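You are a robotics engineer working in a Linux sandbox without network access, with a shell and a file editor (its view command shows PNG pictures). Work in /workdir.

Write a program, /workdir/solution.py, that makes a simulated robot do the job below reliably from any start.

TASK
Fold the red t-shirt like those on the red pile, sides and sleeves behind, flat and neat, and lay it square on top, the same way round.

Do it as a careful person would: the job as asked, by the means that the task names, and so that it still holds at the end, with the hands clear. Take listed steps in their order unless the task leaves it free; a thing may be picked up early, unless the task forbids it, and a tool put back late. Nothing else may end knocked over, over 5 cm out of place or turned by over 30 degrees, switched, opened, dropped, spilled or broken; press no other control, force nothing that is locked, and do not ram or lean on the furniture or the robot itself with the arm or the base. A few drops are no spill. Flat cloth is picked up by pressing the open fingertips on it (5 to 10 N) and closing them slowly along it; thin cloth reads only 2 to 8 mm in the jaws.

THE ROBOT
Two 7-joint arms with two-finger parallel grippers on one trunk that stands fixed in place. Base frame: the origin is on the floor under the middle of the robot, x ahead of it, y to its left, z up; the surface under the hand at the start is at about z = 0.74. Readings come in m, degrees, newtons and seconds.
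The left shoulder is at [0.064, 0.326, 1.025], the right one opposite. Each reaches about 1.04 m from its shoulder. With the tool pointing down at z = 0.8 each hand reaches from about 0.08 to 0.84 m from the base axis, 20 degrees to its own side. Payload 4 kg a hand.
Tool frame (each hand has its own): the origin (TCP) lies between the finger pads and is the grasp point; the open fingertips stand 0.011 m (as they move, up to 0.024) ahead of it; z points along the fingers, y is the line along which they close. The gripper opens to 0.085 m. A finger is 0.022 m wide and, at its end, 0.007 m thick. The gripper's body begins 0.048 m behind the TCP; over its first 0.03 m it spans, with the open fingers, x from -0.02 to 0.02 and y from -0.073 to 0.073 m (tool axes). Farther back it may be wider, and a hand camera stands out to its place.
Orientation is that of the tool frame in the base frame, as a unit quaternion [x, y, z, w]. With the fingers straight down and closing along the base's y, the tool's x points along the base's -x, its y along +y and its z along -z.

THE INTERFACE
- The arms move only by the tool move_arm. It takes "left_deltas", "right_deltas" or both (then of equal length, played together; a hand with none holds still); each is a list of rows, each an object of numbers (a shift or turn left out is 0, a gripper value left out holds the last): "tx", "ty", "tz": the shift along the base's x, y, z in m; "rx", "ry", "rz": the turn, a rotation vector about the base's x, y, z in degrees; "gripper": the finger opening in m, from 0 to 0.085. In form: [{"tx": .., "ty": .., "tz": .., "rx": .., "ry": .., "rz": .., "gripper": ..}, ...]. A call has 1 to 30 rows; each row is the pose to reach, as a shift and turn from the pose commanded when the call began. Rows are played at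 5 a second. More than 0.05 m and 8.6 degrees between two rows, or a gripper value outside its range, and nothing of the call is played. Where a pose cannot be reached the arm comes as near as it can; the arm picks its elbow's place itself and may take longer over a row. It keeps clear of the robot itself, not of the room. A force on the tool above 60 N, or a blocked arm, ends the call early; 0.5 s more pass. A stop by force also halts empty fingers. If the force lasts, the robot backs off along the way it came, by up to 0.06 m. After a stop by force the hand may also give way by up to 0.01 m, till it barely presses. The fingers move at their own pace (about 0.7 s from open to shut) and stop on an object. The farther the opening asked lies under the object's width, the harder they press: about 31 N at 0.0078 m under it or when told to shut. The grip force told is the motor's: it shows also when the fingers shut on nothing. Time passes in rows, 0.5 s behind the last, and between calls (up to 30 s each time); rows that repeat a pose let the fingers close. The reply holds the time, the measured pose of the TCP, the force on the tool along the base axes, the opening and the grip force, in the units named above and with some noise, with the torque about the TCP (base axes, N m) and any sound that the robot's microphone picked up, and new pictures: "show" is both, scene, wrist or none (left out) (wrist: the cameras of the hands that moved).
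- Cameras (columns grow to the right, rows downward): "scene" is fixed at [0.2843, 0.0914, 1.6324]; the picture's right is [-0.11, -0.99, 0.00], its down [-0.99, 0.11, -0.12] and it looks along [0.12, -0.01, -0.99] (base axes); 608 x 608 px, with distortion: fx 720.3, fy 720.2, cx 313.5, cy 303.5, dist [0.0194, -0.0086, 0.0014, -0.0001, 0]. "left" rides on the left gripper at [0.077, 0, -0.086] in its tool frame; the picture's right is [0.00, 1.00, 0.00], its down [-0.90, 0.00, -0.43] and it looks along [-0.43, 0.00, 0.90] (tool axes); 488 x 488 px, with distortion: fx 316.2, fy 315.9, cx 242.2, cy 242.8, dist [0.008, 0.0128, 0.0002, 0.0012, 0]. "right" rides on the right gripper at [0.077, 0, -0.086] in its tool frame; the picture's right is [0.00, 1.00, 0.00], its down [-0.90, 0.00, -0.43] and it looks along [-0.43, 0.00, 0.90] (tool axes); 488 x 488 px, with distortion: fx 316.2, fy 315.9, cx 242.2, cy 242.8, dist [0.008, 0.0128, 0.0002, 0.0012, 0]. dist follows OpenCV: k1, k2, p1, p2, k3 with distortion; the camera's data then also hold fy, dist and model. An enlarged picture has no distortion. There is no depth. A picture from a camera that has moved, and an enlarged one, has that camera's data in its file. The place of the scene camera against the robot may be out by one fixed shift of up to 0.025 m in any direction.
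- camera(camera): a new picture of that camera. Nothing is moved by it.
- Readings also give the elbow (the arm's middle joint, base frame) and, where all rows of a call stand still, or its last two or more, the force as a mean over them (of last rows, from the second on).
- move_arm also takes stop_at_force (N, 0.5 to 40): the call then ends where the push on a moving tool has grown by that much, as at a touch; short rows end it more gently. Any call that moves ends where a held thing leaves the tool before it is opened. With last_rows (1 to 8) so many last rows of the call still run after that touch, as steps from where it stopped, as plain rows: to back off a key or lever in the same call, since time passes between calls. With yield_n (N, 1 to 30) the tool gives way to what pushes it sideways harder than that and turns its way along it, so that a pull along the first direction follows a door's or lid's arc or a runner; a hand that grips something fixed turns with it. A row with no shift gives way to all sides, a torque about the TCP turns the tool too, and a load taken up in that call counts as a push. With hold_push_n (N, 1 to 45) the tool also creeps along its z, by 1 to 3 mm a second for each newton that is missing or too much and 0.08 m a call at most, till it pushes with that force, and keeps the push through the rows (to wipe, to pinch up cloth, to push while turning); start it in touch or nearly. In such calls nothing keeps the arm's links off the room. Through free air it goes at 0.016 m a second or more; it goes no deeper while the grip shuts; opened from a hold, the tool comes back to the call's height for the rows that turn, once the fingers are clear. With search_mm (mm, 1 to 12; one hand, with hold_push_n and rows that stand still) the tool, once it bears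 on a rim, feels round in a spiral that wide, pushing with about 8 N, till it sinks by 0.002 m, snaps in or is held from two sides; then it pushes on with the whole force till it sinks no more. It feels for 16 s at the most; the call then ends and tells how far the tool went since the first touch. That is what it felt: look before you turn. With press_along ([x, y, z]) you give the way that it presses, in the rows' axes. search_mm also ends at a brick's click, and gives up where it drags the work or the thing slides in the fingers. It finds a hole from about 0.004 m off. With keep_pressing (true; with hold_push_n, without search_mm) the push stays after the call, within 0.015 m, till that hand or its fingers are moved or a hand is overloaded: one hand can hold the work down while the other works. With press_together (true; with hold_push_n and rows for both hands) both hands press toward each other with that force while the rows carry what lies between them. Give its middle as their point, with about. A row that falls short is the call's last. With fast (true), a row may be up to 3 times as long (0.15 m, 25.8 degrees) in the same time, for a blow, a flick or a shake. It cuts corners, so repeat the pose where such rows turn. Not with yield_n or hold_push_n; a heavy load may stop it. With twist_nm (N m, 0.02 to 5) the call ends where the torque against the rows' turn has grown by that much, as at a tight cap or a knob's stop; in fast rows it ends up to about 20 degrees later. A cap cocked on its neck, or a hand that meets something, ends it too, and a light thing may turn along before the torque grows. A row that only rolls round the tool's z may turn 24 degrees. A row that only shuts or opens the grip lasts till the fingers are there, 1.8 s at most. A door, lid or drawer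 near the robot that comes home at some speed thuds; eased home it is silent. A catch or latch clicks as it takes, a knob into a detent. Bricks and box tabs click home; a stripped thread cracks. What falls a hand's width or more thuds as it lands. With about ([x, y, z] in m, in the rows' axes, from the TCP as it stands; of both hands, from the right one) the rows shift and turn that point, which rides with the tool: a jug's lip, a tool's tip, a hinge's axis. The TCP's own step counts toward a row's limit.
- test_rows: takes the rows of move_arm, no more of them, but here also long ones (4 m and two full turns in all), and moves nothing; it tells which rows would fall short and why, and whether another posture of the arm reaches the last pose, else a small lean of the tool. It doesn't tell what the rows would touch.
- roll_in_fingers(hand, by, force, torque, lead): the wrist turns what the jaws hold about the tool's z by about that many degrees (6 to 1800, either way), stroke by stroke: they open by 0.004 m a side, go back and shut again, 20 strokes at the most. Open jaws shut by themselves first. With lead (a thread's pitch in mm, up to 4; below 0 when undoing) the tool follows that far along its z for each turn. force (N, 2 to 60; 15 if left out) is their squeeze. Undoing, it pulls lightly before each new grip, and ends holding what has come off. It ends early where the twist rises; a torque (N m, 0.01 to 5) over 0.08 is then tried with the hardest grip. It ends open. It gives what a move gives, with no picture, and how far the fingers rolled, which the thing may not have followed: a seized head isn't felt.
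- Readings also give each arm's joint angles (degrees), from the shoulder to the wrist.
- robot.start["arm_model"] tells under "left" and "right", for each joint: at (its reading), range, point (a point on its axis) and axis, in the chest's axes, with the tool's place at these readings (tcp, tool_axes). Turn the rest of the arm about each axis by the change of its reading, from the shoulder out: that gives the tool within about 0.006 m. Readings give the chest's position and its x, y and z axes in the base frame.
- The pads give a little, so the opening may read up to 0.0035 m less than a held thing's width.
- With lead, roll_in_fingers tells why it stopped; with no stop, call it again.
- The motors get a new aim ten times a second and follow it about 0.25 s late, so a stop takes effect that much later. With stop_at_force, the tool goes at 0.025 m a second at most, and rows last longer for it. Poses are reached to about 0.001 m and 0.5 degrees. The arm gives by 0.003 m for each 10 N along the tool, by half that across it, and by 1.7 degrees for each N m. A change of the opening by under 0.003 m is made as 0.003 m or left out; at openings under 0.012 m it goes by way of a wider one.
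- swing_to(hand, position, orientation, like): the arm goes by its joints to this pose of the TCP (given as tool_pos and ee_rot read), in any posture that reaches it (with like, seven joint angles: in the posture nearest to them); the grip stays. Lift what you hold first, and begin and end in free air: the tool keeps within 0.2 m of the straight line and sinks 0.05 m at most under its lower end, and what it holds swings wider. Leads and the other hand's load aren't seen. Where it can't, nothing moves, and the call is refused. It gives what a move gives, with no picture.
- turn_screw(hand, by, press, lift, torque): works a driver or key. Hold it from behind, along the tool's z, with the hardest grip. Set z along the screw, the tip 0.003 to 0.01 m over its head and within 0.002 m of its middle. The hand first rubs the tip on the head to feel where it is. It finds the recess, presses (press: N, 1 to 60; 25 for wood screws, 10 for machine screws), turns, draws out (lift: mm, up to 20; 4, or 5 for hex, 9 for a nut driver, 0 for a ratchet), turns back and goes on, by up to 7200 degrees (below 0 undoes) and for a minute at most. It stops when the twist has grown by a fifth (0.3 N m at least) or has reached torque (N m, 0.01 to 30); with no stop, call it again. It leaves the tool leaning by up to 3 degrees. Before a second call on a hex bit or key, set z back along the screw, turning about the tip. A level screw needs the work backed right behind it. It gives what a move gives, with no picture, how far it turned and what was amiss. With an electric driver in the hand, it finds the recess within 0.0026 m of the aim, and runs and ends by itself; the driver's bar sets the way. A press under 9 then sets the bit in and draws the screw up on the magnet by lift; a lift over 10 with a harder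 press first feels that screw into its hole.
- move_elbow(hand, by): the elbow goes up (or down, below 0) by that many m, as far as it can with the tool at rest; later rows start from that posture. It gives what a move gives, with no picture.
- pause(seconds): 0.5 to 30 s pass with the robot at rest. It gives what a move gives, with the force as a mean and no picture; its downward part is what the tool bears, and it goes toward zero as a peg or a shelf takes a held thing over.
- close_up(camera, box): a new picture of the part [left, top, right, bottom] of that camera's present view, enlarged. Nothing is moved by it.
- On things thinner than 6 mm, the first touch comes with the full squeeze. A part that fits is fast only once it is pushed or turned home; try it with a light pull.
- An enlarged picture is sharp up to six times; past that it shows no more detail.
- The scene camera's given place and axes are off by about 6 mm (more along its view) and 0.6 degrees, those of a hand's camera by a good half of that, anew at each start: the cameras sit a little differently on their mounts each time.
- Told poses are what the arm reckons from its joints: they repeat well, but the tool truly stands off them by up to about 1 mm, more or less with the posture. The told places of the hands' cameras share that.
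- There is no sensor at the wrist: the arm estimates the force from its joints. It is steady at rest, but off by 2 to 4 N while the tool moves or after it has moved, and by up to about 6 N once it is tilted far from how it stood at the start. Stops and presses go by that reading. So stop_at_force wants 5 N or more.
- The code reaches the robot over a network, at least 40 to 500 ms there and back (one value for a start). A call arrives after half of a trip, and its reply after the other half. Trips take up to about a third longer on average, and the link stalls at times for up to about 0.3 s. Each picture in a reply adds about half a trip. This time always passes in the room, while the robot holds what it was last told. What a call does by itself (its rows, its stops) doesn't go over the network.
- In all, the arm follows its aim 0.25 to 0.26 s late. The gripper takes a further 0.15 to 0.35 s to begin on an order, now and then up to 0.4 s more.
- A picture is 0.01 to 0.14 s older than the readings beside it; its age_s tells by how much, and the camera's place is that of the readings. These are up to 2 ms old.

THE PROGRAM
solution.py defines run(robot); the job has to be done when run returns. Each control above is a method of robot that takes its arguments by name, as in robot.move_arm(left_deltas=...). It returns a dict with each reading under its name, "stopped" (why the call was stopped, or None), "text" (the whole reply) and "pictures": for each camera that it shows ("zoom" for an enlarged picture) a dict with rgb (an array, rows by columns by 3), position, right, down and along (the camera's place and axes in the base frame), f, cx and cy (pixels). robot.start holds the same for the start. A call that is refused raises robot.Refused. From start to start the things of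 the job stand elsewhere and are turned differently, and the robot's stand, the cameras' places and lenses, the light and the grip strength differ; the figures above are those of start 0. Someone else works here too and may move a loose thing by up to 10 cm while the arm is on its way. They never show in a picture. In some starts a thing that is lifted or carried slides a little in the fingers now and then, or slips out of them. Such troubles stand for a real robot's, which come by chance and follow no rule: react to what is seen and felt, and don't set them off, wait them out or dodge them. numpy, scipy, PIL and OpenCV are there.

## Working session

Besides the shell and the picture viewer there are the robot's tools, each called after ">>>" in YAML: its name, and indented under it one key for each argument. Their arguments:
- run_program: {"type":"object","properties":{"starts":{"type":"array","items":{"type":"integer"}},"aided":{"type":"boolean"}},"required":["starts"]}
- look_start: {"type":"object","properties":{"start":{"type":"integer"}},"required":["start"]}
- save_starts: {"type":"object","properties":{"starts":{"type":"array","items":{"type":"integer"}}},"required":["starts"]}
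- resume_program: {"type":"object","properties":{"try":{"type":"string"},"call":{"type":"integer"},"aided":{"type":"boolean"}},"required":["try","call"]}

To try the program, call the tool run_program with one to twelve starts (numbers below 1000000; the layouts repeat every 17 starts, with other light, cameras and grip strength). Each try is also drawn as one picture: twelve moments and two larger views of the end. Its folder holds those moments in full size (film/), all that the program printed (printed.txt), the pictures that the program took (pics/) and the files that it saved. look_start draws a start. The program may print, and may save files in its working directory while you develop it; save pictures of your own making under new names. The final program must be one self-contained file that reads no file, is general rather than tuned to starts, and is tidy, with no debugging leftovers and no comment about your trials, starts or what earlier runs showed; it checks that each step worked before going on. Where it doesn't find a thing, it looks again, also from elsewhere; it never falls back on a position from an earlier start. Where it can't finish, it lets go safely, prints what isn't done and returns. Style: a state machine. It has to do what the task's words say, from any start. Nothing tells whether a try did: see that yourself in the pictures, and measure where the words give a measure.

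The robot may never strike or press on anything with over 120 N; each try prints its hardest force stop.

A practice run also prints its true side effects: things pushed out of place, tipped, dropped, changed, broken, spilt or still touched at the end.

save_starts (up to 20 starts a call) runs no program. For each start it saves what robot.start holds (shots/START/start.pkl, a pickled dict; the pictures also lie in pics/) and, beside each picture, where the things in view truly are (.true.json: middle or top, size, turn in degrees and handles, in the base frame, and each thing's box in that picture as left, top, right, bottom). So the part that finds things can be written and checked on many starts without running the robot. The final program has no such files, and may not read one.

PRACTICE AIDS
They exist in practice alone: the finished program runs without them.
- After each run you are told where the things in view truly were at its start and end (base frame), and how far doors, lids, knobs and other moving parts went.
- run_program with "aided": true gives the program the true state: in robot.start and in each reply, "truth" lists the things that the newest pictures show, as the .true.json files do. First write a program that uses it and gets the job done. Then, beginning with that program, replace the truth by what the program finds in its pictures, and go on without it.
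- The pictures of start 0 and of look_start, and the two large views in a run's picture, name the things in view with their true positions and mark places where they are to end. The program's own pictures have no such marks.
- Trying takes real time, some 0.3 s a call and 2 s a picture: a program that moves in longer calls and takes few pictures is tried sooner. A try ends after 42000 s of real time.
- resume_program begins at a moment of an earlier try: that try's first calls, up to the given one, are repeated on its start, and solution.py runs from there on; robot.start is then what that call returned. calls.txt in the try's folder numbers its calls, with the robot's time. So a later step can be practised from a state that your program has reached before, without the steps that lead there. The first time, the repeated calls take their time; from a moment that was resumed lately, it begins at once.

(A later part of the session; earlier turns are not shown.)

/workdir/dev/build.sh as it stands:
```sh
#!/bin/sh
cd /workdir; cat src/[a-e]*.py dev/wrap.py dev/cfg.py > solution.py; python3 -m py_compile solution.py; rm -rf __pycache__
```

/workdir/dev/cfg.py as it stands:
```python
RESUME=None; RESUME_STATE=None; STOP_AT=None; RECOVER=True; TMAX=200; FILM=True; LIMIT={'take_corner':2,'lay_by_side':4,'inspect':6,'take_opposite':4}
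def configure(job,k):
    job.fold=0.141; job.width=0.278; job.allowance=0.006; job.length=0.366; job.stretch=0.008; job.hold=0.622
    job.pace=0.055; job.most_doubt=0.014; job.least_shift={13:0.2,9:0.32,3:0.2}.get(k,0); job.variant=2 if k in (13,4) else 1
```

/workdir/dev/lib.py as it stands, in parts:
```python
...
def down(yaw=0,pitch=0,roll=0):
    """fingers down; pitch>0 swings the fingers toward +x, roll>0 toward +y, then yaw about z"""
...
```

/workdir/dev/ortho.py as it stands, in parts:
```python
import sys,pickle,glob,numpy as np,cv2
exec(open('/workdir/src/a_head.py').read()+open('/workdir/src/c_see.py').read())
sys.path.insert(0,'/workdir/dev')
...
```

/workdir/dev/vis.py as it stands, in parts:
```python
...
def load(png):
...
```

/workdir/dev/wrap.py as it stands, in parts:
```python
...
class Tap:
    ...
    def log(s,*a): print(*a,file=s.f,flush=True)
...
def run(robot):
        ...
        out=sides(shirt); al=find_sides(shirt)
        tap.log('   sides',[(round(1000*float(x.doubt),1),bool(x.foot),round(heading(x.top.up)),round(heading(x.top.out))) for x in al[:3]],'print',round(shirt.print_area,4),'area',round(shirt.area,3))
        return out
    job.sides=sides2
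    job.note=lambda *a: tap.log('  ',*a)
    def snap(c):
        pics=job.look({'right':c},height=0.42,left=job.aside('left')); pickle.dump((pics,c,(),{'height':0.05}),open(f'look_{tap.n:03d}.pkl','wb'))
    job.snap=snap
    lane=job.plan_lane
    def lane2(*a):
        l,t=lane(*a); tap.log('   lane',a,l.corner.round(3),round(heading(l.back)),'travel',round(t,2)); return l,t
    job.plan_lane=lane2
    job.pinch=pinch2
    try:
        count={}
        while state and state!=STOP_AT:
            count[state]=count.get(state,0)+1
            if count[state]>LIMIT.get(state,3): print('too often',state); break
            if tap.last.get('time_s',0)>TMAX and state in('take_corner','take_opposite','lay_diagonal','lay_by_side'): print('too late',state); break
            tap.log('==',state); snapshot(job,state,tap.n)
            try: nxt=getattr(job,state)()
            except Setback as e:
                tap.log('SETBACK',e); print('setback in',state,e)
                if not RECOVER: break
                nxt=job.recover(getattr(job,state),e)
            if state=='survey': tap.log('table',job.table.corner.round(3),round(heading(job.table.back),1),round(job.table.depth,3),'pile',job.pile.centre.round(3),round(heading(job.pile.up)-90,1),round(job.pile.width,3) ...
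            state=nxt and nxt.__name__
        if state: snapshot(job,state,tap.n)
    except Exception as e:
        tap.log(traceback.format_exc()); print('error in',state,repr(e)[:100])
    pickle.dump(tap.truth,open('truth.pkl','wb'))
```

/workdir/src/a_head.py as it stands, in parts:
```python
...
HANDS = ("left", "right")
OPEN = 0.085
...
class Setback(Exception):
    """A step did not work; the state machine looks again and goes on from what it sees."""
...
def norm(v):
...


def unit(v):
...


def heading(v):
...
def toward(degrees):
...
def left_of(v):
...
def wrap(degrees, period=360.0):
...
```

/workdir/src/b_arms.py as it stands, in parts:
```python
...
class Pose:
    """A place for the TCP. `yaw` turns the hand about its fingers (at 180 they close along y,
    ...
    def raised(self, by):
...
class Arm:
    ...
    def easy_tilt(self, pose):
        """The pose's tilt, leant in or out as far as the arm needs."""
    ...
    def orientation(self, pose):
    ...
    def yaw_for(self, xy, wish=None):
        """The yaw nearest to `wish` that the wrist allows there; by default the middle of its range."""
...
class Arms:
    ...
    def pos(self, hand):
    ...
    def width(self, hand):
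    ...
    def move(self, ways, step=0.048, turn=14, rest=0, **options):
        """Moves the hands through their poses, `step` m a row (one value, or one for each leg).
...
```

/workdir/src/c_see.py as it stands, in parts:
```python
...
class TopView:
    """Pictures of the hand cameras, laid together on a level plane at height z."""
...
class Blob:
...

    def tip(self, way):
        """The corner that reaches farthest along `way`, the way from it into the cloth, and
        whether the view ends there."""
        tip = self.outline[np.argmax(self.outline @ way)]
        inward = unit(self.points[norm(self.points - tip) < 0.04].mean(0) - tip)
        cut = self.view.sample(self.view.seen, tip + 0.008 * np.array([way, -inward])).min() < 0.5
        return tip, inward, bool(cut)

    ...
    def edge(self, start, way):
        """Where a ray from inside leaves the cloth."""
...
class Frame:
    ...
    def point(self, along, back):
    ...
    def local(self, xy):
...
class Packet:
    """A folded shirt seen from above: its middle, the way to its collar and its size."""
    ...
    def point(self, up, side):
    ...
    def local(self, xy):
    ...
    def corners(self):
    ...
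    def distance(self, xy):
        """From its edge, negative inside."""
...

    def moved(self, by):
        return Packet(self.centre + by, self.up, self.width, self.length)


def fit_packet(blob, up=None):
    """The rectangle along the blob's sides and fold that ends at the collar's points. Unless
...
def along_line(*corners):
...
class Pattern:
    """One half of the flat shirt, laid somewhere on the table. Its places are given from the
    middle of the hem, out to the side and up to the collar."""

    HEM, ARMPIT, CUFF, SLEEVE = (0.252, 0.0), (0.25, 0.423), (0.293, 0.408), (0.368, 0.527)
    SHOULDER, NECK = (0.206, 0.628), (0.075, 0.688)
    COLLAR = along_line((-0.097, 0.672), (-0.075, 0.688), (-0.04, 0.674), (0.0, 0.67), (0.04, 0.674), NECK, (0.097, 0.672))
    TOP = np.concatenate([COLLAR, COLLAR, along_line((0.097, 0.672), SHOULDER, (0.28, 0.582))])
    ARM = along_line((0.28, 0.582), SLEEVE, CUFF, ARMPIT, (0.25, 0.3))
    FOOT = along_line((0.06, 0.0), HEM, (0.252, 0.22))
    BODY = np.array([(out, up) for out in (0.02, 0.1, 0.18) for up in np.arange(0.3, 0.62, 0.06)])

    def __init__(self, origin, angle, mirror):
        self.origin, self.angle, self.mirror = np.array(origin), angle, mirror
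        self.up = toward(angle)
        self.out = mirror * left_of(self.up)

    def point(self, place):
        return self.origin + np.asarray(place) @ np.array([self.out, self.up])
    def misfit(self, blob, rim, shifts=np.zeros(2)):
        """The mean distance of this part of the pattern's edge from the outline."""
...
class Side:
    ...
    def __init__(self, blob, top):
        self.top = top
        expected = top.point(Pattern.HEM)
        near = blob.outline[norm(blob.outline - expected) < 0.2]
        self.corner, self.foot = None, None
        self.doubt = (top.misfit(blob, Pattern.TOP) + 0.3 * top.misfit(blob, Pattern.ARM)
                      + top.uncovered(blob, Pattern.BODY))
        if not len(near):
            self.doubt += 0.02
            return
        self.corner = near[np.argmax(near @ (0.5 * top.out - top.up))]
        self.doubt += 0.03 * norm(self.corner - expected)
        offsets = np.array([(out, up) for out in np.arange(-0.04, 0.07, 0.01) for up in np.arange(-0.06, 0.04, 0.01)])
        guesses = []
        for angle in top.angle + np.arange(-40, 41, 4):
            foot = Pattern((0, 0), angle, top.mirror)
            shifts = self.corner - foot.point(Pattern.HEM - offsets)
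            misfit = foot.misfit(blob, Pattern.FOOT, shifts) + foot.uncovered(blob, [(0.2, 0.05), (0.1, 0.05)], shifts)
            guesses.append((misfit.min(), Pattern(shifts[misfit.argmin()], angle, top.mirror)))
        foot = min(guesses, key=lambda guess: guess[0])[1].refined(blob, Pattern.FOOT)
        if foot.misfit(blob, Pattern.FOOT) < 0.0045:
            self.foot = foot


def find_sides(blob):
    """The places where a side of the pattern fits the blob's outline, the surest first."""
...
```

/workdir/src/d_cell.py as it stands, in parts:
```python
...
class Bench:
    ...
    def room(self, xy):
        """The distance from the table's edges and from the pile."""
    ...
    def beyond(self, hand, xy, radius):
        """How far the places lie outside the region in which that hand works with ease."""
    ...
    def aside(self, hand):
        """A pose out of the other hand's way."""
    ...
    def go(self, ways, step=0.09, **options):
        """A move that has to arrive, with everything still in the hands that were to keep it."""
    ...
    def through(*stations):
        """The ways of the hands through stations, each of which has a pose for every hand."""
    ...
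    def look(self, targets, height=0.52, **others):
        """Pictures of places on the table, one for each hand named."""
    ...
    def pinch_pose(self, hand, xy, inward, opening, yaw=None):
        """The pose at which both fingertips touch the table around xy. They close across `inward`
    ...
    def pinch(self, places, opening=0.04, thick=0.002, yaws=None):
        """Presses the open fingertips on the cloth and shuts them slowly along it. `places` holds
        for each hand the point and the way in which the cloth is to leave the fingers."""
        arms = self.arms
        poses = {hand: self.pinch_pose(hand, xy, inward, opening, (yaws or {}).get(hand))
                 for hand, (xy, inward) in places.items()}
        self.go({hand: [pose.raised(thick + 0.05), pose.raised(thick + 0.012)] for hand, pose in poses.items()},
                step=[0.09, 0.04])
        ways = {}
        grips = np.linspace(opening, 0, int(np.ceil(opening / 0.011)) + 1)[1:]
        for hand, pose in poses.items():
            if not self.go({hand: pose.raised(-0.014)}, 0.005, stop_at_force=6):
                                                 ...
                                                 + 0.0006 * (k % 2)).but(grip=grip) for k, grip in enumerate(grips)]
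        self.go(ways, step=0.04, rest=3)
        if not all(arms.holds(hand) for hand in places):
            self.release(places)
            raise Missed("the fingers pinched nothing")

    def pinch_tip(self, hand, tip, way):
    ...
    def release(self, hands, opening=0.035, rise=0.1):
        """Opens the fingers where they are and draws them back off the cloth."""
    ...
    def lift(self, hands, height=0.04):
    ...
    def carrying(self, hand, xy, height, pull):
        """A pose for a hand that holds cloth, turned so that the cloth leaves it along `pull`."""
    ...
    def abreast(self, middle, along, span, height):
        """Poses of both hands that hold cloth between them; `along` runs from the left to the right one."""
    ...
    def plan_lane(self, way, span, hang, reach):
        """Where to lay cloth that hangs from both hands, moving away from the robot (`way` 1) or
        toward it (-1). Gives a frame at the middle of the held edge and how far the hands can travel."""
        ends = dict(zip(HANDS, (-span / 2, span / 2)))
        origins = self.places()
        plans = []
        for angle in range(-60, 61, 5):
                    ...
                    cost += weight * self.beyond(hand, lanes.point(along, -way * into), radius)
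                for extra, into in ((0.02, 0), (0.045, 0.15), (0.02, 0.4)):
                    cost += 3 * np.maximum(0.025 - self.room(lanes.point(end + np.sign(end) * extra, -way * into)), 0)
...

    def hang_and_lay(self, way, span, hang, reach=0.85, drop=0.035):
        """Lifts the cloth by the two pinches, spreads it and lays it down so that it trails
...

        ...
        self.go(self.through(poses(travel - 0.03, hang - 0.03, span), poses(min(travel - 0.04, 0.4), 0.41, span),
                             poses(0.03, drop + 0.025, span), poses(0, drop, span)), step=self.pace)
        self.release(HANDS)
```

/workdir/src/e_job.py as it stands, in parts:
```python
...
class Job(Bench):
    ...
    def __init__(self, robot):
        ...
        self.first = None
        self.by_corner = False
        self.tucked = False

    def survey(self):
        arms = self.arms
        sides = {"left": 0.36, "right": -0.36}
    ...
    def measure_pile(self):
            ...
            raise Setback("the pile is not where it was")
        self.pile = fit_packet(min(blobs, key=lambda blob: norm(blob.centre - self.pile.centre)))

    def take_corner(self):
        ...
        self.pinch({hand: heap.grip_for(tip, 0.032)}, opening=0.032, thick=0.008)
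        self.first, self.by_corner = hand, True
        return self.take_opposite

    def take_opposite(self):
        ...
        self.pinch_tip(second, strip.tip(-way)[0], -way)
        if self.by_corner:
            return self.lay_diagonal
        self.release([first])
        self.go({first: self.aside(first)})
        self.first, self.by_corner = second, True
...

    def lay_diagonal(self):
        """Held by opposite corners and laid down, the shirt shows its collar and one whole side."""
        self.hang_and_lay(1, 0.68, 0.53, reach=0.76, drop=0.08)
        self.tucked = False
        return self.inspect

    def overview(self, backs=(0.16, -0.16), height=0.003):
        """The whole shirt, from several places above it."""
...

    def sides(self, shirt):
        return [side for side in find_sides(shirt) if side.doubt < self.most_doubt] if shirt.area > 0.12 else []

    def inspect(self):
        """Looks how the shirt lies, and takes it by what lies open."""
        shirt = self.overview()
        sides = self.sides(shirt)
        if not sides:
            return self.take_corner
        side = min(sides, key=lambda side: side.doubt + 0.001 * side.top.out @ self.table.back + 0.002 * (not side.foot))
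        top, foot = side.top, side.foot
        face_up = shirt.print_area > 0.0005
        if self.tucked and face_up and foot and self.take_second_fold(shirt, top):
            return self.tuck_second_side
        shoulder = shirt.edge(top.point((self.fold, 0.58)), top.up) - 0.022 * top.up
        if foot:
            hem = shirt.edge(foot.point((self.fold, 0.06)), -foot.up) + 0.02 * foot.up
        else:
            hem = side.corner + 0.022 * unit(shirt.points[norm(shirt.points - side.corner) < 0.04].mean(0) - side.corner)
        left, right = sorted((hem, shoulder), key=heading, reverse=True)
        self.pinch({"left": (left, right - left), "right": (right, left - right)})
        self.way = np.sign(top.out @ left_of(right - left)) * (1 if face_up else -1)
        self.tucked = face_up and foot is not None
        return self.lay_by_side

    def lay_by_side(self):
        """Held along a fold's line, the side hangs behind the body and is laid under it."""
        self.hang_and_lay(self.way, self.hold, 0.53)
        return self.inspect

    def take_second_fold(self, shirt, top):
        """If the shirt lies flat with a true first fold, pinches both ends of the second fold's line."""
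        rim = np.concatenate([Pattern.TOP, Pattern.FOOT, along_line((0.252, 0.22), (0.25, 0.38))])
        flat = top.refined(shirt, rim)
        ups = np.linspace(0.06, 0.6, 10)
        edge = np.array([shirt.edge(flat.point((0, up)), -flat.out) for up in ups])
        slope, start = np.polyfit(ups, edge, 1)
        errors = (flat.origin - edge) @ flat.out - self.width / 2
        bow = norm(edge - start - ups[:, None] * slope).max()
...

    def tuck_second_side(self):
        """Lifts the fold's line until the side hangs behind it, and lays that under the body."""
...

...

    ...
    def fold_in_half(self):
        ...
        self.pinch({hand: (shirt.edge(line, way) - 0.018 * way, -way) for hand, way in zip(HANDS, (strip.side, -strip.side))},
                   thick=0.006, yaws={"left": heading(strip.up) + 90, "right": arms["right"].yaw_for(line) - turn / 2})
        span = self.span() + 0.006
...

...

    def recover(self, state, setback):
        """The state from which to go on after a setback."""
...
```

View /tmp/c.png

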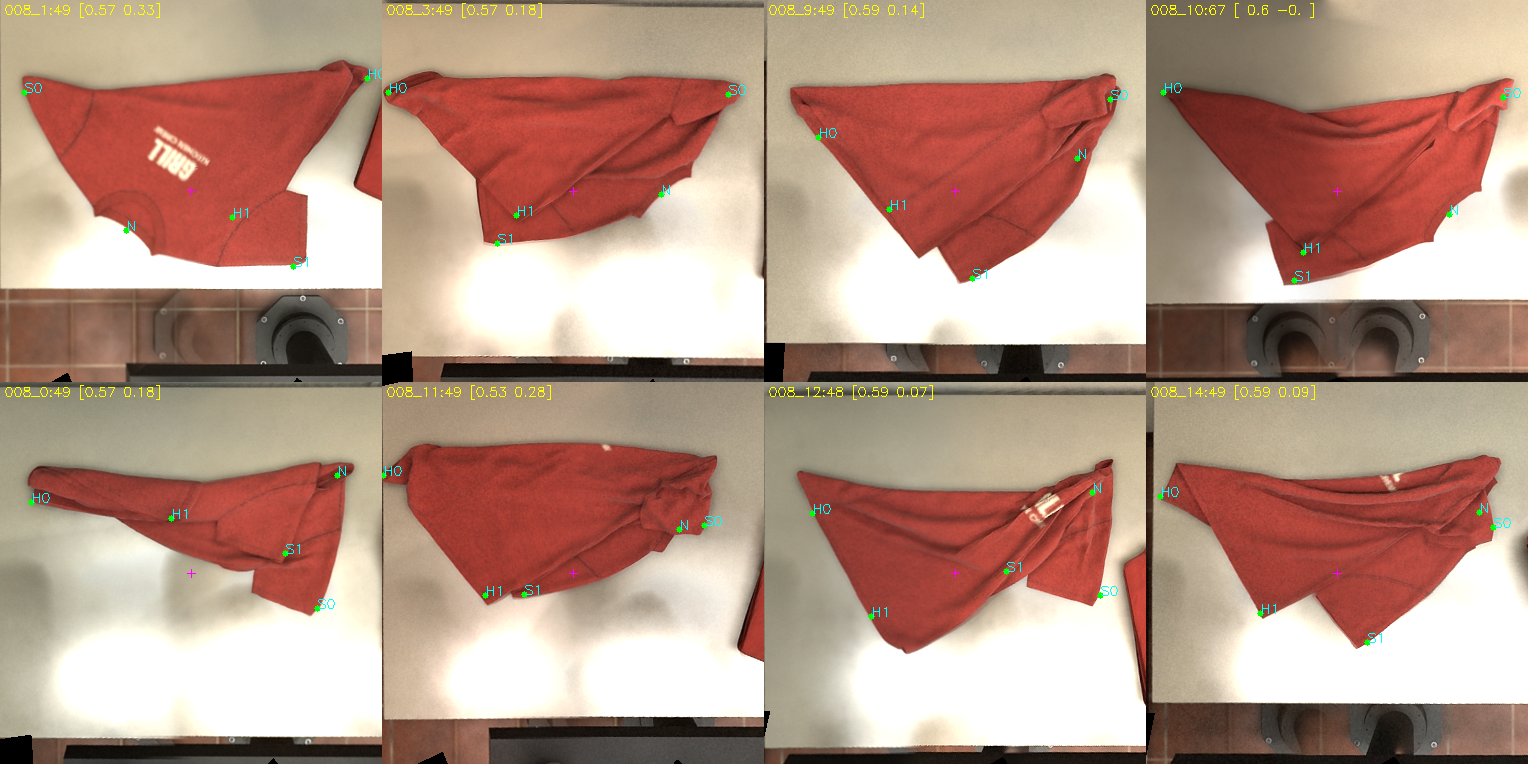

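```bash
cd /workdir; python3 - <<'E'
s=open('src/c_see.py').read()
s=s.replace("""    FOOT = along_line((0.06, 0.0), HEM, (0.252, 0.22))
""","""    FOOT = along_line((-0.06, 0.0), HEM, (0.25, 0.38))
""").replace("if foot.misfit(blob, Pattern.FOOT) < 0.0045:","if foot.misfit(blob, Pattern.FOOT) < 0.0032:")
s=s.replace("""    def moved(self, by):
        return Packet(self.centre + by, self.up, self.width, self.length)
""","""    def moved(self, by, turn=0.0):
        return Packet(self.centre + by, toward(heading(self.up) + turn), self.width, self.length)

    def drawn(self, place, to):
        \"\"\"How it comes to lie when this place of it is drawn straight to a point.\"\"\"
        packet = self
        for steps in range(12, 0, -1):
            lever = packet.point(*place) - packet.centre
            step = (to - packet.point(*place)) / steps
            spin = left_of(lever) @ step / (0.125 ** 2 + lever @ lever)
            packet = packet.moved(step - spin * left_of(lever), np.degrees(spin))
        return packet

    def offset(self, goal):
        return norm(self.corners() - goal.corners()).max()
""")
s=s.replace("""    def tip(self, way):""","""    def mark(self, near):
        \"\"\"The middle of the print that lies nearest, and the heading of its lines; None if there is none.\"\"\"
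        points = self.print_points
        for radius in (0.12, 0.09, 0.085):
            points = self.print_points[norm(self.print_points - near) < radius]
            if len(points) * self.view.cell ** 2 < 0.002:
                return None
            near = points.mean(0)
        return near, heading(np.linalg.eigh(np.cov(points.T))[1][:, 1])

    def tip(self, way):""")
open('src/c_see.py','w').write(s)

s=open('src/d_cell.py').read()
s=s.replace("""        self.go(ways, step=0.04, rest=3)
        if not all""","""        self.go(ways, step=0.04, rest=3)
        stalled = [hand for hand in places if arms.reading[hand + "_grip_force"] < 5]
        if stalled:
            arms.move(self.lift(stalled, 0.003), rest=3)
        if not all""")
s=s.replace("""        ends = dict(zip(HANDS, (-span / 2, span / 2)))
        origins""","""        ends = dict(zip(HANDS, (-span / 2, span / 2)))
        overhang = {"left": 0.03, "right": 0.085}
        origins""").replace("for extra, into in ((0.02, 0), (0.045, 0.15), (0.02, 0.4)):","for extra, into in ((0.02, 0), (overhang[hand], 0.2), (overhang[hand] / 2, 0.4)):")
s=s.replace("poses(0.03, drop + 0.025, span), poses(0, drop, span))","poses(0.04, drop + 0.025, span), poses(0, drop, span - 0.02))")
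open('src/d_cell.py','w').write(s)

s=open('src/e_job.py').read()
s=s.replace("""        self.by_corner = False
        self.tucked = False
""","""        self.by_corner = False
        self.laid = None
        self.way = -1
        self.fresh = True
""",1)
s=s.replace("""        self.first, self.by_corner = hand, True
""","""        self.first, self.by_corner, self.fresh = hand, self.fresh, False
""")
s=s.replace("""        if self.by_corner:
            return self.lay_diagonal
""","""        if self.by_corner:
            self.way = -1
            return self.lay_diagonal
""")
s=s.replace("""        self.hang_and_lay(1, 0.68, 0.53, reach=0.76, drop=0.08)
        self.tucked = False
""","""        self.hang_and_lay(self.way, 0.68, 0.56, reach=0.76, drop=0.07)
        self.laid = "diagonal"
""")
a=s.index("    def sides(self"); b=s.index("    def take_second_fold")
s=s[:a]+'''    def sides(self, shirt):
        sides = find_sides(shirt) if shirt.area > 0.12 else []
        return [side for side in sides if side.doubt < (0.014 if side.foot else 0.0108)]

    def inspect(self):
        """Looks how the shirt lies, and takes it by what lies open."""
        shirt = self.overview()
        sides = self.sides(shirt)
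        if not sides:
            return self.take_corner
        side = min(sides, key=lambda side: side.doubt + 0.001 * side.top.out @ self.table.back + 0.002 * (not side.foot))
        top, foot = side.top, side.foot
        face_up = shirt.print_area > 0.0005 or self.laid in ("side", "fold")
        if self.laid == "diagonal" and not face_up and self.way < 0:
            tips = [shirt.tip(way) for way in (-self.table.along, self.table.along)]
            self.pinch({hand: (tip + 0.02 * inward, inward) for hand, (tip, inward, _) in zip(HANDS, tips)}, thick=0.004)
            self.way = 1
            return self.lay_diagonal
        open_front = shirt.print_area > 0.6 * self.print_area
        if self.laid == "fold" and open_front and foot and self.take_second_fold(shirt, top):
            return self.tuck_second_side
        shoulder = shirt.edge(top.point((self.fold, 0.58)), top.up) - 0.022 * top.up
        if foot:
            hem = shirt.edge(foot.point((self.fold + self.hem_extra, 0.06)), -foot.up) + 0.02 * foot.up
        else:
            hem = side.corner + 0.02 * unit(shirt.points[norm(shirt.points - side.corner) < 0.04].mean(0) - side.corner)
        left, right = sorted((hem, shoulder), key=heading, reverse=True)
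        self.pinch({"left": (left, right - left), "right": (right, left - right)}, opening=self.opening)
        self.way = np.sign(top.out @ left_of(right - left)) * (1 if face_up else -1)
        self.laid = "fold" if face_up and foot else "side"
        return self.lay_by_side

    def lay_by_side(self):
        """Held along a fold's line, the side hangs behind the body and is laid under it."""
        self.hang_and_lay(self.way, self.hold, 0.53)
        return self.inspect

'''+s[b:]
s=s.replace("""        rim = np.concatenate([Pattern.TOP, Pattern.FOOT, along_line((0.252, 0.22), (0.25, 0.38))])""","""        rim = np.concatenate([Pattern.TOP, Pattern.FOOT])""")
s=s.replace("""        self.pinch({"left": (left, right - left), "right": (right, left - right)})
        return True""","""        self.pinch({"left": (left, right - left), "right": (right, left - right)}, opening=self.opening)
        return True""")
a=s.index("    def tuck_second_side"); b=s.index("    def recover")
s=s[:a]+'''    def half_holds(self, middle, up):
        """Where the hands take the strip by its half line."""
        return {hand: middle + sign * (self.width / 2 - 0.018) * left_of(up) for hand, sign in zip(HANDS, (1, -1))}

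    def tuck_second_side(self):
        """Lifts the fold's line until the side hangs behind it, lays that under the body, and
        draws the strip on to where both hands reach its half line."""
        left, right = (self.arms.pose[hand].pos[:2] for hand in HANDS)
        span = self.span()

        def poses(run, height, stretch=self.stretch):
            return self.abreast((left + right) / 2 + run * self.out, unit(right - left), span + stretch, height)
        runs = np.arange(0, 0.3, 0.01)
        holds = self.half_holds(self.spot + runs[:, None] * self.out, self.up)
        cost = 0.02 * runs + sum(self.beyond(hand, xy, 0.68) + np.maximum(0.34 - xy[:, 0], 0) for hand, xy in holds.items())
        for end in (left, right):
            cost += 3 * np.maximum(0.06 - self.room(end + runs[:, None] * self.out), 0)
        run = runs[cost.argmin()]
        self.spot = self.spot + run * self.out
        self.laid = None
        self.go(self.through(poses(-0.04, 0.08), poses(-0.13, 0.19), poses(-0.235, 0.245)), step=0.05, rest=1)
        self.go(self.through(poses(-0.1, 0.14), poses(-0.03, 0.055), poses(run - 0.02, 0.045), poses(run - 0.005, 0.034, 0)),
                step=0.04)
        self.release(HANDS)
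        return self.fold_in_half

    def nearest_lay(self):
        """The place nearest to the pile's top at which both hands can lay the packet down."""
        top = Packet(self.pile.centre, self.pile.up, self.width, self.length)
        for shift in np.arange(self.least_shift, 0.8, 0.01):
            goal = top.moved(shift * top.side)
            far, near = (goal.point(way * goal.length / 2, goal.width / 2 - 0.018) for way in (1, -1))
            if self.beyond("left", far, 1.0) + self.beyond("left", near, 0.92) < 0.002:
                break
        return top if shift < 0.03 else goal

    def fold_in_half(self):
        """Lifts the strip by its half line, turns it and lays it down with the collar's half on top."""
        arms = self.arms
        self.measure_pile()
        pile = self.pile
        shirt = self.overview(backs=(0.06, -0.1), height=0.006)
        strip = fit_packet(shirt, self.up)
        self.note("strip", strip.width.round(3), strip.length.round(3), round(strip.misfit, 4))
        mark = shirt.mark(strip.point(0.12, 0))
        if mark is None or strip.misfit > 0.01 or abs(strip.width - self.width) > 0.025:
            raise Setback("the sides are not folded true")
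        packet = Packet(strip.point((strip.length - self.length) / 2, 0), strip.up, self.width, self.length)
        self.mark = packet.local(mark[0]), mark[1] - heading(strip.up)
        line = packet.point(-self.length / 2 - self.allowance, 0)
        turn = wrap(heading(pile.up) - heading(strip.up))
        self.pinch({hand: (shirt.edge(line, way) - 0.018 * way, -way) for hand, way in zip(HANDS, (strip.side, -strip.side))},
                   self.opening, thick=0.006,
                   yaws={"left": heading(strip.up) % 360 + 90 - 360 * (turn > 0), "right": arms["right"].yaw_for(line) - turn / 2})
        span = self.span() + 0.008
        middle = (arms.pos("left") + arms.pos("right"))[:2] / 2
        goal = self.packet = self.nearest_lay()
        floor = 0.04 * (pile.distance(goal.centre) < 0.12)
        start, end = goal.point(goal.length / 2 + 0.01, 0), goal.point(0.012 - goal.length / 2, 0)

        def poses(place, height, share=1.0):
            return self.abreast(place, toward(heading(strip.up) - 90 + share * turn), span, height)
        self.go(self.through(poses(middle, 0.12, 0), poses(middle, 0.42, 0),
                             *(poses(middle + k * (start - middle), 0.42 + floor, k) for k in (0.25, 0.5, 0.75, 1))),
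                step=0.06, rest=3)
        last = poses(end, floor + 0.04)
        last["left"] = last["left"].raised(-floor * (pile.distance(last["left"].pos) > 0.03))
        self.go(self.through(poses(start - 0.03 * goal.up, floor + 0.37), poses(end + 0.035 * goal.up, floor + 0.07), last),
                step=0.045)
        self.release(HANDS)
        return self.square_up

    def find_packet(self):
        """Where the folded shirt lies, told by its print."""
        place, slant = self.mark
        packet = self.packet
        near = packet.point(*place)
        pictures = self.look({"right": near}, height=0.42, left=self.aside("left"))
        self.keep(pictures, near)
        for _ in range(2):
            height = 0.012 + 0.04 * np.clip(0.5 - self.pile.distance(near) / 0.1, 0, 1)
            blobs = TopView(pictures, self.level + height, near - 0.4, near + 0.4, 0.002).blobs(self.table)
            mark = blobs[0].mark(near) if blobs else None
            if mark is None:
                raise Setback("the folded shirt does not show its print")
            near = mark[0]
        packet = packet.moved(0, wrap(mark[1] - slant - heading(packet.up), 180))
        return packet.moved(near - packet.point(*place))

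    def square_up(self):
        """Draws the folded shirt by an edge or a corner until it lies square on the pile."""
        packet = self.packet = self.find_packet()
        goal = Packet(self.pile.centre, self.pile.up, self.width, self.length)
        self.note("packet", np.round(goal.local(packet.centre), 3), round(wrap(heading(packet.up) - heading(goal.up)), 1),
                  round(packet.offset(goal), 3))
        if packet.offset(goal) < 0.02:
            return None
        up, side = self.length / 2 - 0.018, self.width / 2 - 0.018
        plans = []
        for place in self.grips(up, side):
            start, end = packet.point(*place), goal.point(*place)
            if unit(end - start) @ unit(start - packet.centre) > 0.45:
                plans.append((packet.drawn(place, end).offset(goal) + self.beyond("right", start, 0.8), place))
        _, place = min(plans, default=(0, (0, -side)))
        start, end = packet.point(*place), goal.point(*place)
        self.note("drag", np.round(place, 2), np.round(end - start, 3))
        inward = unit(packet.centre - start)
        self.pinch({"right": (start, inward)}, 0.032, thick=0.012 + 0.04 * (self.pile.distance(start) < 0.03))
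        self.packet = packet.drawn(place, end)
        inward = unit(self.packet.centre - end)
        self.go({"right": [self.carrying("right", xy, height, inward) for xy, height in
                           ((start + 0.15 * (end - start), 0.09), (start + 0.9 * (end - start), 0.09), (end, 0.078))]}, step=0.025)
        self.release(["right"])
        return self.square_up

'''+s[b:]
s=s.replace("""        self.tucked = False
        if len(holding)""","""        self.laid = None
        if len(holding)""")
s=s.replace("""        self.pile = fit_packet(min(blobs, key=lambda blob: norm(blob.centre - self.pile.centre)))""","""        blob = min(blobs, key=lambda blob: norm(blob.centre - self.pile.centre))
        self.pile, self.print_area = fit_packet(blob), blob.print_area""")
open('src/e_job.py','w').write(s)

s=open('dev/wrap.py').read()
a=s.index("    def snap(c):"); b=s.index("    lane=job.plan_lane")
s=s[:a]+"    job.keep=lambda pics,c: pickle.dump((pics,c,(),{'height':0.05}),open(f'look_{tap.n:03d}.pkl','wb'))\n"+s[b:]
s=s.replace("round(job.pile.length,3))","round(job.pile.length,3),'print',round(job.print_area,4))")
s=s.replace("""            tap.log('==',state); snapshot""","""            if state in SPECIAL: SPECIAL[state](job,tap); break
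            tap.log('==',state); snapshot""")
open('dev/wrap.py','w').write(s)
open('dev/cfg.py','w').write('''RESUME=None; RESUME_STATE=None; STOP_AT=None; RECOVER=True; TMAX=200; FILM=True; SPECIAL={}
LIMIT={'take_corner':2,'lay_by_side':5,'inspect':8,'take_opposite':4,'square_up':5}
def configure(job,k):
    job.fold=0.141; job.hem_extra=0.01; job.width=0.278; job.allowance=0.006; job.length=0.366; job.stretch=0.02; job.hold=0.64
    job.pace=0.055; job.least_shift=0; job.opening=0.04 if k%2 else 0.03
    job.grips=lambda u,s:[(u,s),(u,-s),(-u,s),(-u,-s)]+([(0,s),(0,-s),(u,0),(-u,0)] if k not in(4,13) else [])
''')
E
sh dev/build.sh; grep -n tucked src/*.py; FLAT=1 OMP_NUM_THREADS=1 python3 dev/fake.py 0 2 4 10;  grep -v '^[0-9]' /tmp/fake_start0/log.txt | cut -c1-200 | tail -12; grep -v '^[0-9]' /tmp/fake_start2/log.txt | cut -c1-200 | tail -22
```

```text
setback in square_up the folded shirt does not show its print
setback in inspect no cloth in view
setback in inspect no cloth in view
setback in inspect no cloth in view
setback in inspect no cloth in view
setback in inspect no cloth in view
setback in inspect no cloth in view
too often inspect
0 done 114
setback in fold_in_half the sides are not folded true
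setback in square_up the folded shirt does not show its print
setback in fold_in_half the sides are not folded true
too often inspect
2 done 205
setback in square_up the folded shirt does not show its print
setback in square_up the folded shirt does not show its print
too often take_corner
4 done 161
10 done 122
== inspect
SETBACK no cloth in view
== inspect
SETBACK no cloth in view
== inspect
SETBACK no cloth in view
== inspect
SETBACK no cloth in view
== inspect
SETBACK no cloth in view
== inspect
SETBACK no cloth in view
== square_up
SETBACK the folded shirt does not show its print
== inspect
   sides [(42.7, False, -17, 73), (43.2, False, 0, -90), (43.6, False, 84, 174)] print 0.002 area 0.063
== take_corner
   lane (1, 0.62, 0.53, 0.85) [ 0.828 -0.114] 5 travel 0.52
== inspect
   sides [(1.1, True, -85, 5), (1.1, True, -85, -175), (13.3, True, -65, -155)] print 0.0077 area 0.356
   pinch {'left': ([0.45, 0.175], -84), 'right': ([0.514, -0.434], 96)} {'opening': 0.03}
== lay_by_side
   lane (np.float64(-1.0), 0.64, 0.53, 0.85) [ 0.303 -0.159] 0 travel 0.53
   tension 0.0 span 0.624
   tension 0.0 span 0.626
   tension 0.0 span 0.626
== inspect
   sides [(1.4, True, -91, -1), (12.0, False, 115, 25), (15.3, False, 160, -110)] print 0.0072 area 0.271
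   first fold 0.0011 [ 0.023  0.025  0.017  0.01   0.003 -0.004 -0.011 -0.016 -0.016 -0.015] 0.007
   pinch {'left': ([0.551, 0.146], -86), 'right': ([0.593, -0.455], 94)} {'opening': 0.03}
== tuck_second_side
== fold_in_half
   strip 0.238 0.663 0.0104
SETBACK the sides are not folded true
```

```bash
cd /workdir; grep -m1 -A16 '== fold_in_half' /tmp/fake_start0/log.txt | cut -c1-200; grep -m1 -A26 '== fold_in_half' /tmp/fake_start10/log.txt | cut -c1-200; python3 - <<'E'
import pickle,glob,cv2,numpy as np
ims=[]
for k in (0,4,10):
    for f in sorted(glob.glob(f'/tmp/fake_start{k}/look_*')):
        p,c,a,kw=pickle.load(open(f,'rb'))
        if kw.get('height')==0.05: ims.append(p[0]['rgb'][...,::-1]); break
cv2.imwrite('/tmp/a.png',np.hstack(ims))
E
```

```text
== fold_in_half
28 59.0s/6 move7 l[0.39,0.33,1.19] w85.0 F[0,0,0] g0 J[0] r[0.5539,-0.3895,1.19] w85.0 F[0,0,0] g0 J[0] 
29 60.5s/6 move4 l[0.5283,0.3845,1.22] w85.0 F[0,0,0] g0 J[0] r[0.5283,-0.0155,1.22] w85.0 F[0,0,0] g0 J[0] 
30 61.6s/6 move2 l[0.3683,0.3845,1.22] w85.0 F[0,0,0] g0 J[0] r[0.3683,-0.0155,1.22] w85.0 F[0,0,0] g0 J[0] 
   strip 0.275 0.672 0.0046
   pinch {'left': ([0.593, 0.198], 178), 'right': ([0.361, 0.207], -2)} {'thick': 0.006, 'yaws': {'left': -2.2232371827222437, 'right': 185.8296765985025}}
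31 65.1s/6 move14 l[0.5935,0.1983,0.7817] w30.0 F[0,0,0] g0 J[0] r[0.3607,0.2073,0.7817] w30.0 F[0,0,0] g0 J[0] 
32 66.6s/6 move7F l[0.5935,0.1983,0.7652] w30.0 F[0,0,0] g0 J[0] push
33 68.1s/6 move7F r[0.3607,0.2073,0.7652] w30.0 F[0,0,0] g0 J[0] push
34 70.0s/6 move6 l[0.5935,0.1983,0.7638] w4.0 F[0,0,0] g0 J[0] r[0.3607,0.2073,0.7638] w4.0 F[0,0,0] g0 J[0] 
35 71.5s/7 move4 l[0.5935,0.1983,0.7668] w4.0 F[0,0,0] g0 J[0] r[0.3607,0.2073,0.7668] w4.0 F[0,0,0] g0 J[0] 
36 77.4s/7 move26 l[0.7468,-0.2691,1.2] w4.0 F[0,0,0] g0 J[0] r[0.7471,-0.5101,1.2] w4.0 F[0,0,0] g0 J[0] 
37 80.9s/8 move14 l[0.3828,-0.2697,0.82] w4.0 F[0,0,0] g0 J[0] r[0.3831,-0.5106,0.82] w4.0 F[0,0,0] g0 J[0] 
38 82.8s/8 move6 l[0.3828,-0.2697,0.92] w35.0 F[0,0,0] g0 J[0] r[0.3831,-0.5106,0.92] w35.0 F[0,0,0] g0 J[0] 
== square_up
39 84.9s/8 move7 l[0.39,0.33,1.19] w85.0 F[0,0,0] g0 J[0] r[0.5331,-0.3735,1.16] w85.0 F[0,0,0] g0 J[0] 
SETBACK the folded shirt does not show its print
== fold_in_half
28 58.8s/6 move9 l[0.39,0.33,1.19] w85.0 F[0,0,0] g0 J[0] r[0.6319,-0.6227,1.19] w85.0 F[0,0,0] g0 J[0] 
29 60.3s/6 move4 l[0.5758,0.1976,1.22] w85.0 F[0,0,0] g0 J[0] r[0.5758,-0.2024,1.22] w85.0 F[0,0,0] g0 J[0] 
30 61.4s/6 move2 l[0.4158,0.1976,1.22] w85.0 F[0,0,0] g0 J[0] r[0.4158,-0.2024,1.22] w85.0 F[0,0,0] g0 J[0] 
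   strip 0.257 0.675 0.0052
   pinch {'left': ([0.647, 0.018], 180), 'right': ([0.426, 0.018], 0)} {'thick': 0.006, 'yaws': {'left': -0.07502427803763112, 'right': 161.1258003737725}}
31 64.5s/6 move12 l[0.6472,0.018,0.7817] w30.0 F[0,0,0] g0 J[0] r[0.4262,0.0182,0.7817] w30.0 F[0,0,0] g0 J[0] 
32 66.0s/6 move7F l[0.6472,0.018,0.7652] w30.0 F[0,0,0] g0 J[0] push
33 67.5s/6 move7F r[0.4262,0.0182,0.7652] w30.0 F[0,0,0] g0 J[0] push
34 69.4s/6 move6 l[0.6472,0.018,0.7638] w4.0 F[0,0,0] g0 J[0] r[0.4262,0.0182,0.7638] w4.0 F[0,0,0] g0 J[0] 
35 70.9s/7 move4 l[0.6472,0.018,0.7668] w4.0 F[0,0,0] g0 J[0] r[0.4262,0.0182,0.7668] w4.0 F[0,0,0] g0 J[0] 
36 76.8s/7 move26 l[0.7863,-0.3637,1.2] w4.0 F[0,0,0] g0 J[0] r[0.8646,-0.5789,1.2] w4.0 F[0,0,0] g0 J[0] 
37 80.3s/7 move14 l[0.4442,-0.4883,0.78] w4.0 F[0,0,0] g0 J[0] r[0.5226,-0.7035,0.82] w4.0 F[0,0,0] g0 J[0] 
38 82.2s/8 move6 l[0.4307,-0.4594,0.8748] w35.0 F[0,0,0] g0 J[0] r[0.5226,-0.7035,0.92] w35.0 F[0,0,0] g0 J[0] 
== square_up
39 84.9s/8 move10 l[0.39,0.33,1.19] w85.0 F[0,0,0] g0 J[0] r[0.6304,-0.5577,1.16] w85.0 F[0,0,0] g0 J[0] 
   packet [0.02  0.068] -28.5 0.176
   drag [ 0.   -0.12] [ 0.064 -0.065]
   pinch {'right': ([0.663, -0.699], 82)} {'thick': np.float64(0.052000000000000005)}
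40 87.0s/8 move7 r[0.6628,-0.6988,0.8275] w32.0 F[0,0,0] g0 J[0] 
41 88.7s/8 move16F r[0.6628,-0.6988,0.8041] w32.0 F[0,0,0] g0 J[0] push
42 90.6s/8 move6 r[0.6628,-0.6988,0.8028] w4.0 F[0,0,0] g0 J[0] 
43 92.1s/8 move4 r[0.6628,-0.6988,0.8058] w4.0 F[0,0,0] g0 J[0] 
44 94.0s/8 move6 r[0.7266,-0.7638,0.818] w4.0 F[0,0,0] g0 J[0] 
45 95.9s/8 move6 r[0.7151,-0.7564,0.9171] w35.0 F[0,0,0] g0 J[0] 
== square_up
46 97.6s/8 move5 l[0.39,0.33,1.19] w85.0 F[0,0,0] g0 J[0] r[0.6416,-0.6324,1.16] w85.0 F[0,0,0] g0 J[0] 
```

View /tmp/a.png

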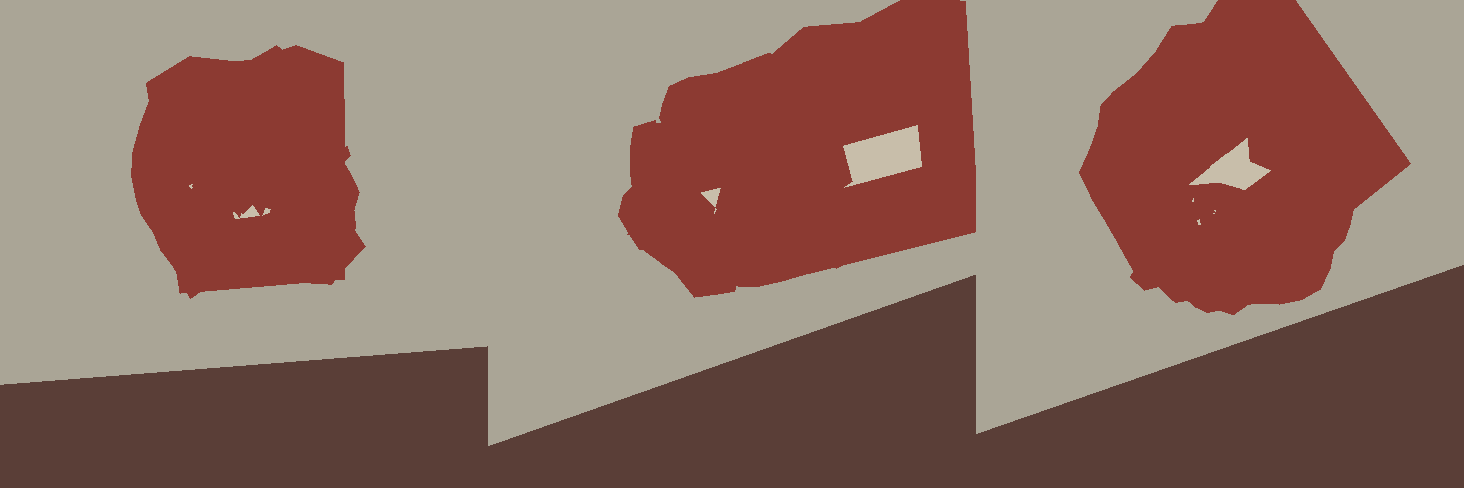

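```bash
cd /workdir; python3 - <<'E'
s=open('src/e_job.py').read()
s=s.replace("heading(strip.up) % 360 + 90 - 360 * (turn > 0)","heading(strip.up) + 90")
open('src/e_job.py','w').write(s)
E
cp dev/cfg.py dev/cfg_main.py; cat >> dev/cfg.py <<'E'
FILM=False
def trial(job,tap,ways,label):
    arms=job.arms; rows=[{h:w[k] for h,w in ways.items()} for k in range(len(next(iter(ways.values()))))]; d={}
    for h in ways:
        bp,bt=arms.sent[h]
        d[h+'_deltas']=[dict(zip(("tx","ty","tz","rx","ry","rz"),map(float,[*(r[h].pos-bp),*(arms[h].orientation(r[h])*bt.inv()).as_rotvec(degrees=True)]))) for r in rows]
    try: tap.log('TEST',label,tap.r.test_rows(**d)['text'][:600].replace('\n',' | '))
    except Exception as e: tap.log('TEST',label,'refused',e)
def dry(job,tap):
    arms=job.arms; pile=job.pile; k=int(os.getcwd().split('start')[-1])
    def go(ways,**kw):
        stop=arms.move(ways,0.06,**kw)
        tap.log('   err',{h:round(float(norm(arms.pos(h)-(w[-1] if isinstance(w,list) else w).pos)),3) for h,w in ways.items()},stop,'elb',arms.reading['left_elbow'],arms.reading['right_elbow'])
    lane,_=job.plan_lane(-1,0.64,0.53,0.85); job.plan_lane(-1,0.68,0.56,0.76); job.plan_lane(1,0.64,0.53,0.85)
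    up=lane.along; spot=lane.point(0,0.125); runs=np.arange(0,0.3,0.01); holds=job.half_holds(spot+runs[:,None]*lane.back,up)
    cost=0.02*runs+sum(job.beyond(h,xy,0.68)+np.maximum(0.34-xy[:,0],0) for h,xy in holds.items()); spot=spot+runs[cost.argmin()]*lane.back
    job.look({'left':spot-0.2*job.table.along,'right':spot+0.2*job.table.along},0.48)
    holds=job.half_holds(spot,up); turn=wrap(heading(pile.up)-heading(up)); side=left_of(up)
    yaws={"left":heading(up)+90,"right":arms["right"].yaw_for(spot)-turn/2}
    poses={h:job.pinch_pose(h,holds[h],-s*side,0.03,yaws[h]) for h,s in zip(HANDS,(1,-1))}
    tap.log('poses',{h:(p.pos.round(3),p.yaw,p.tilt.round()) for h,p in poses.items()})
    for h,s in zip(HANDS,(1,-1)): job.twist[h]=poses[h].yaw-heading(-s*side)
    go({h:p.raised(0.17) for h,p in poses.items()},show='scene')
    trial(job,tap,{h:[p.raised(0.08),p] for h,p in poses.items()},'pinch')
    goal=job.nearest_lay(); tap.log('shift',round(float(norm(goal.centre-pile.centre)),2)); floor=0.04*(pile.distance(goal.centre)<0.12)
    start,end=goal.point(goal.length/2+0.01,0),goal.point(0.012-goal.length/2,0)
    def P(place,height,share=1.0): return job.abreast(place,toward(heading(up)-90+share*turn),0.25,height)
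    go(P(spot,0.42,0))
    for q in (0.25,0.5,0.75,1): go(P(spot+q*(start-spot),0.42+floor,q),show='scene' if q==1 else 'none')
    go(P(start+0.5*(end-start),0.27))
    go(P(end,0.19))
    tap.log('tilts',{h:(arms[h].easy_tilt(arms.pose[h]).round(),round(arms.pose[h].yaw)) for h in HANDS})
    last=P(end,floor+0.04); last["left"]=last["left"].raised(-floor*(pile.distance(last["left"].pos)>0.03))
    trial(job,tap,{h:[p] for h,p in last.items()},'end')
    if k in (2,4,15,10):
        go({'right':Pose((0.3,-0.95,1.15),arms['right'].yaw_for(np.array([0.3,-0.95])),OPEN)})
        x={2:0.38,4:0.32,15:0.26,10:0.47}[k]
        for y in np.arange(-0.3,-0.72,-0.06):
            go({'left':Pose((x,y,0.95),90)})
            trial(job,tap,{'left':[Pose((x,y,0.83),90)]},f'{x} {y:.2f}')
SPECIAL={'take_corner':dry}
E
sh dev/build.sh
```

```text
(no output)
```

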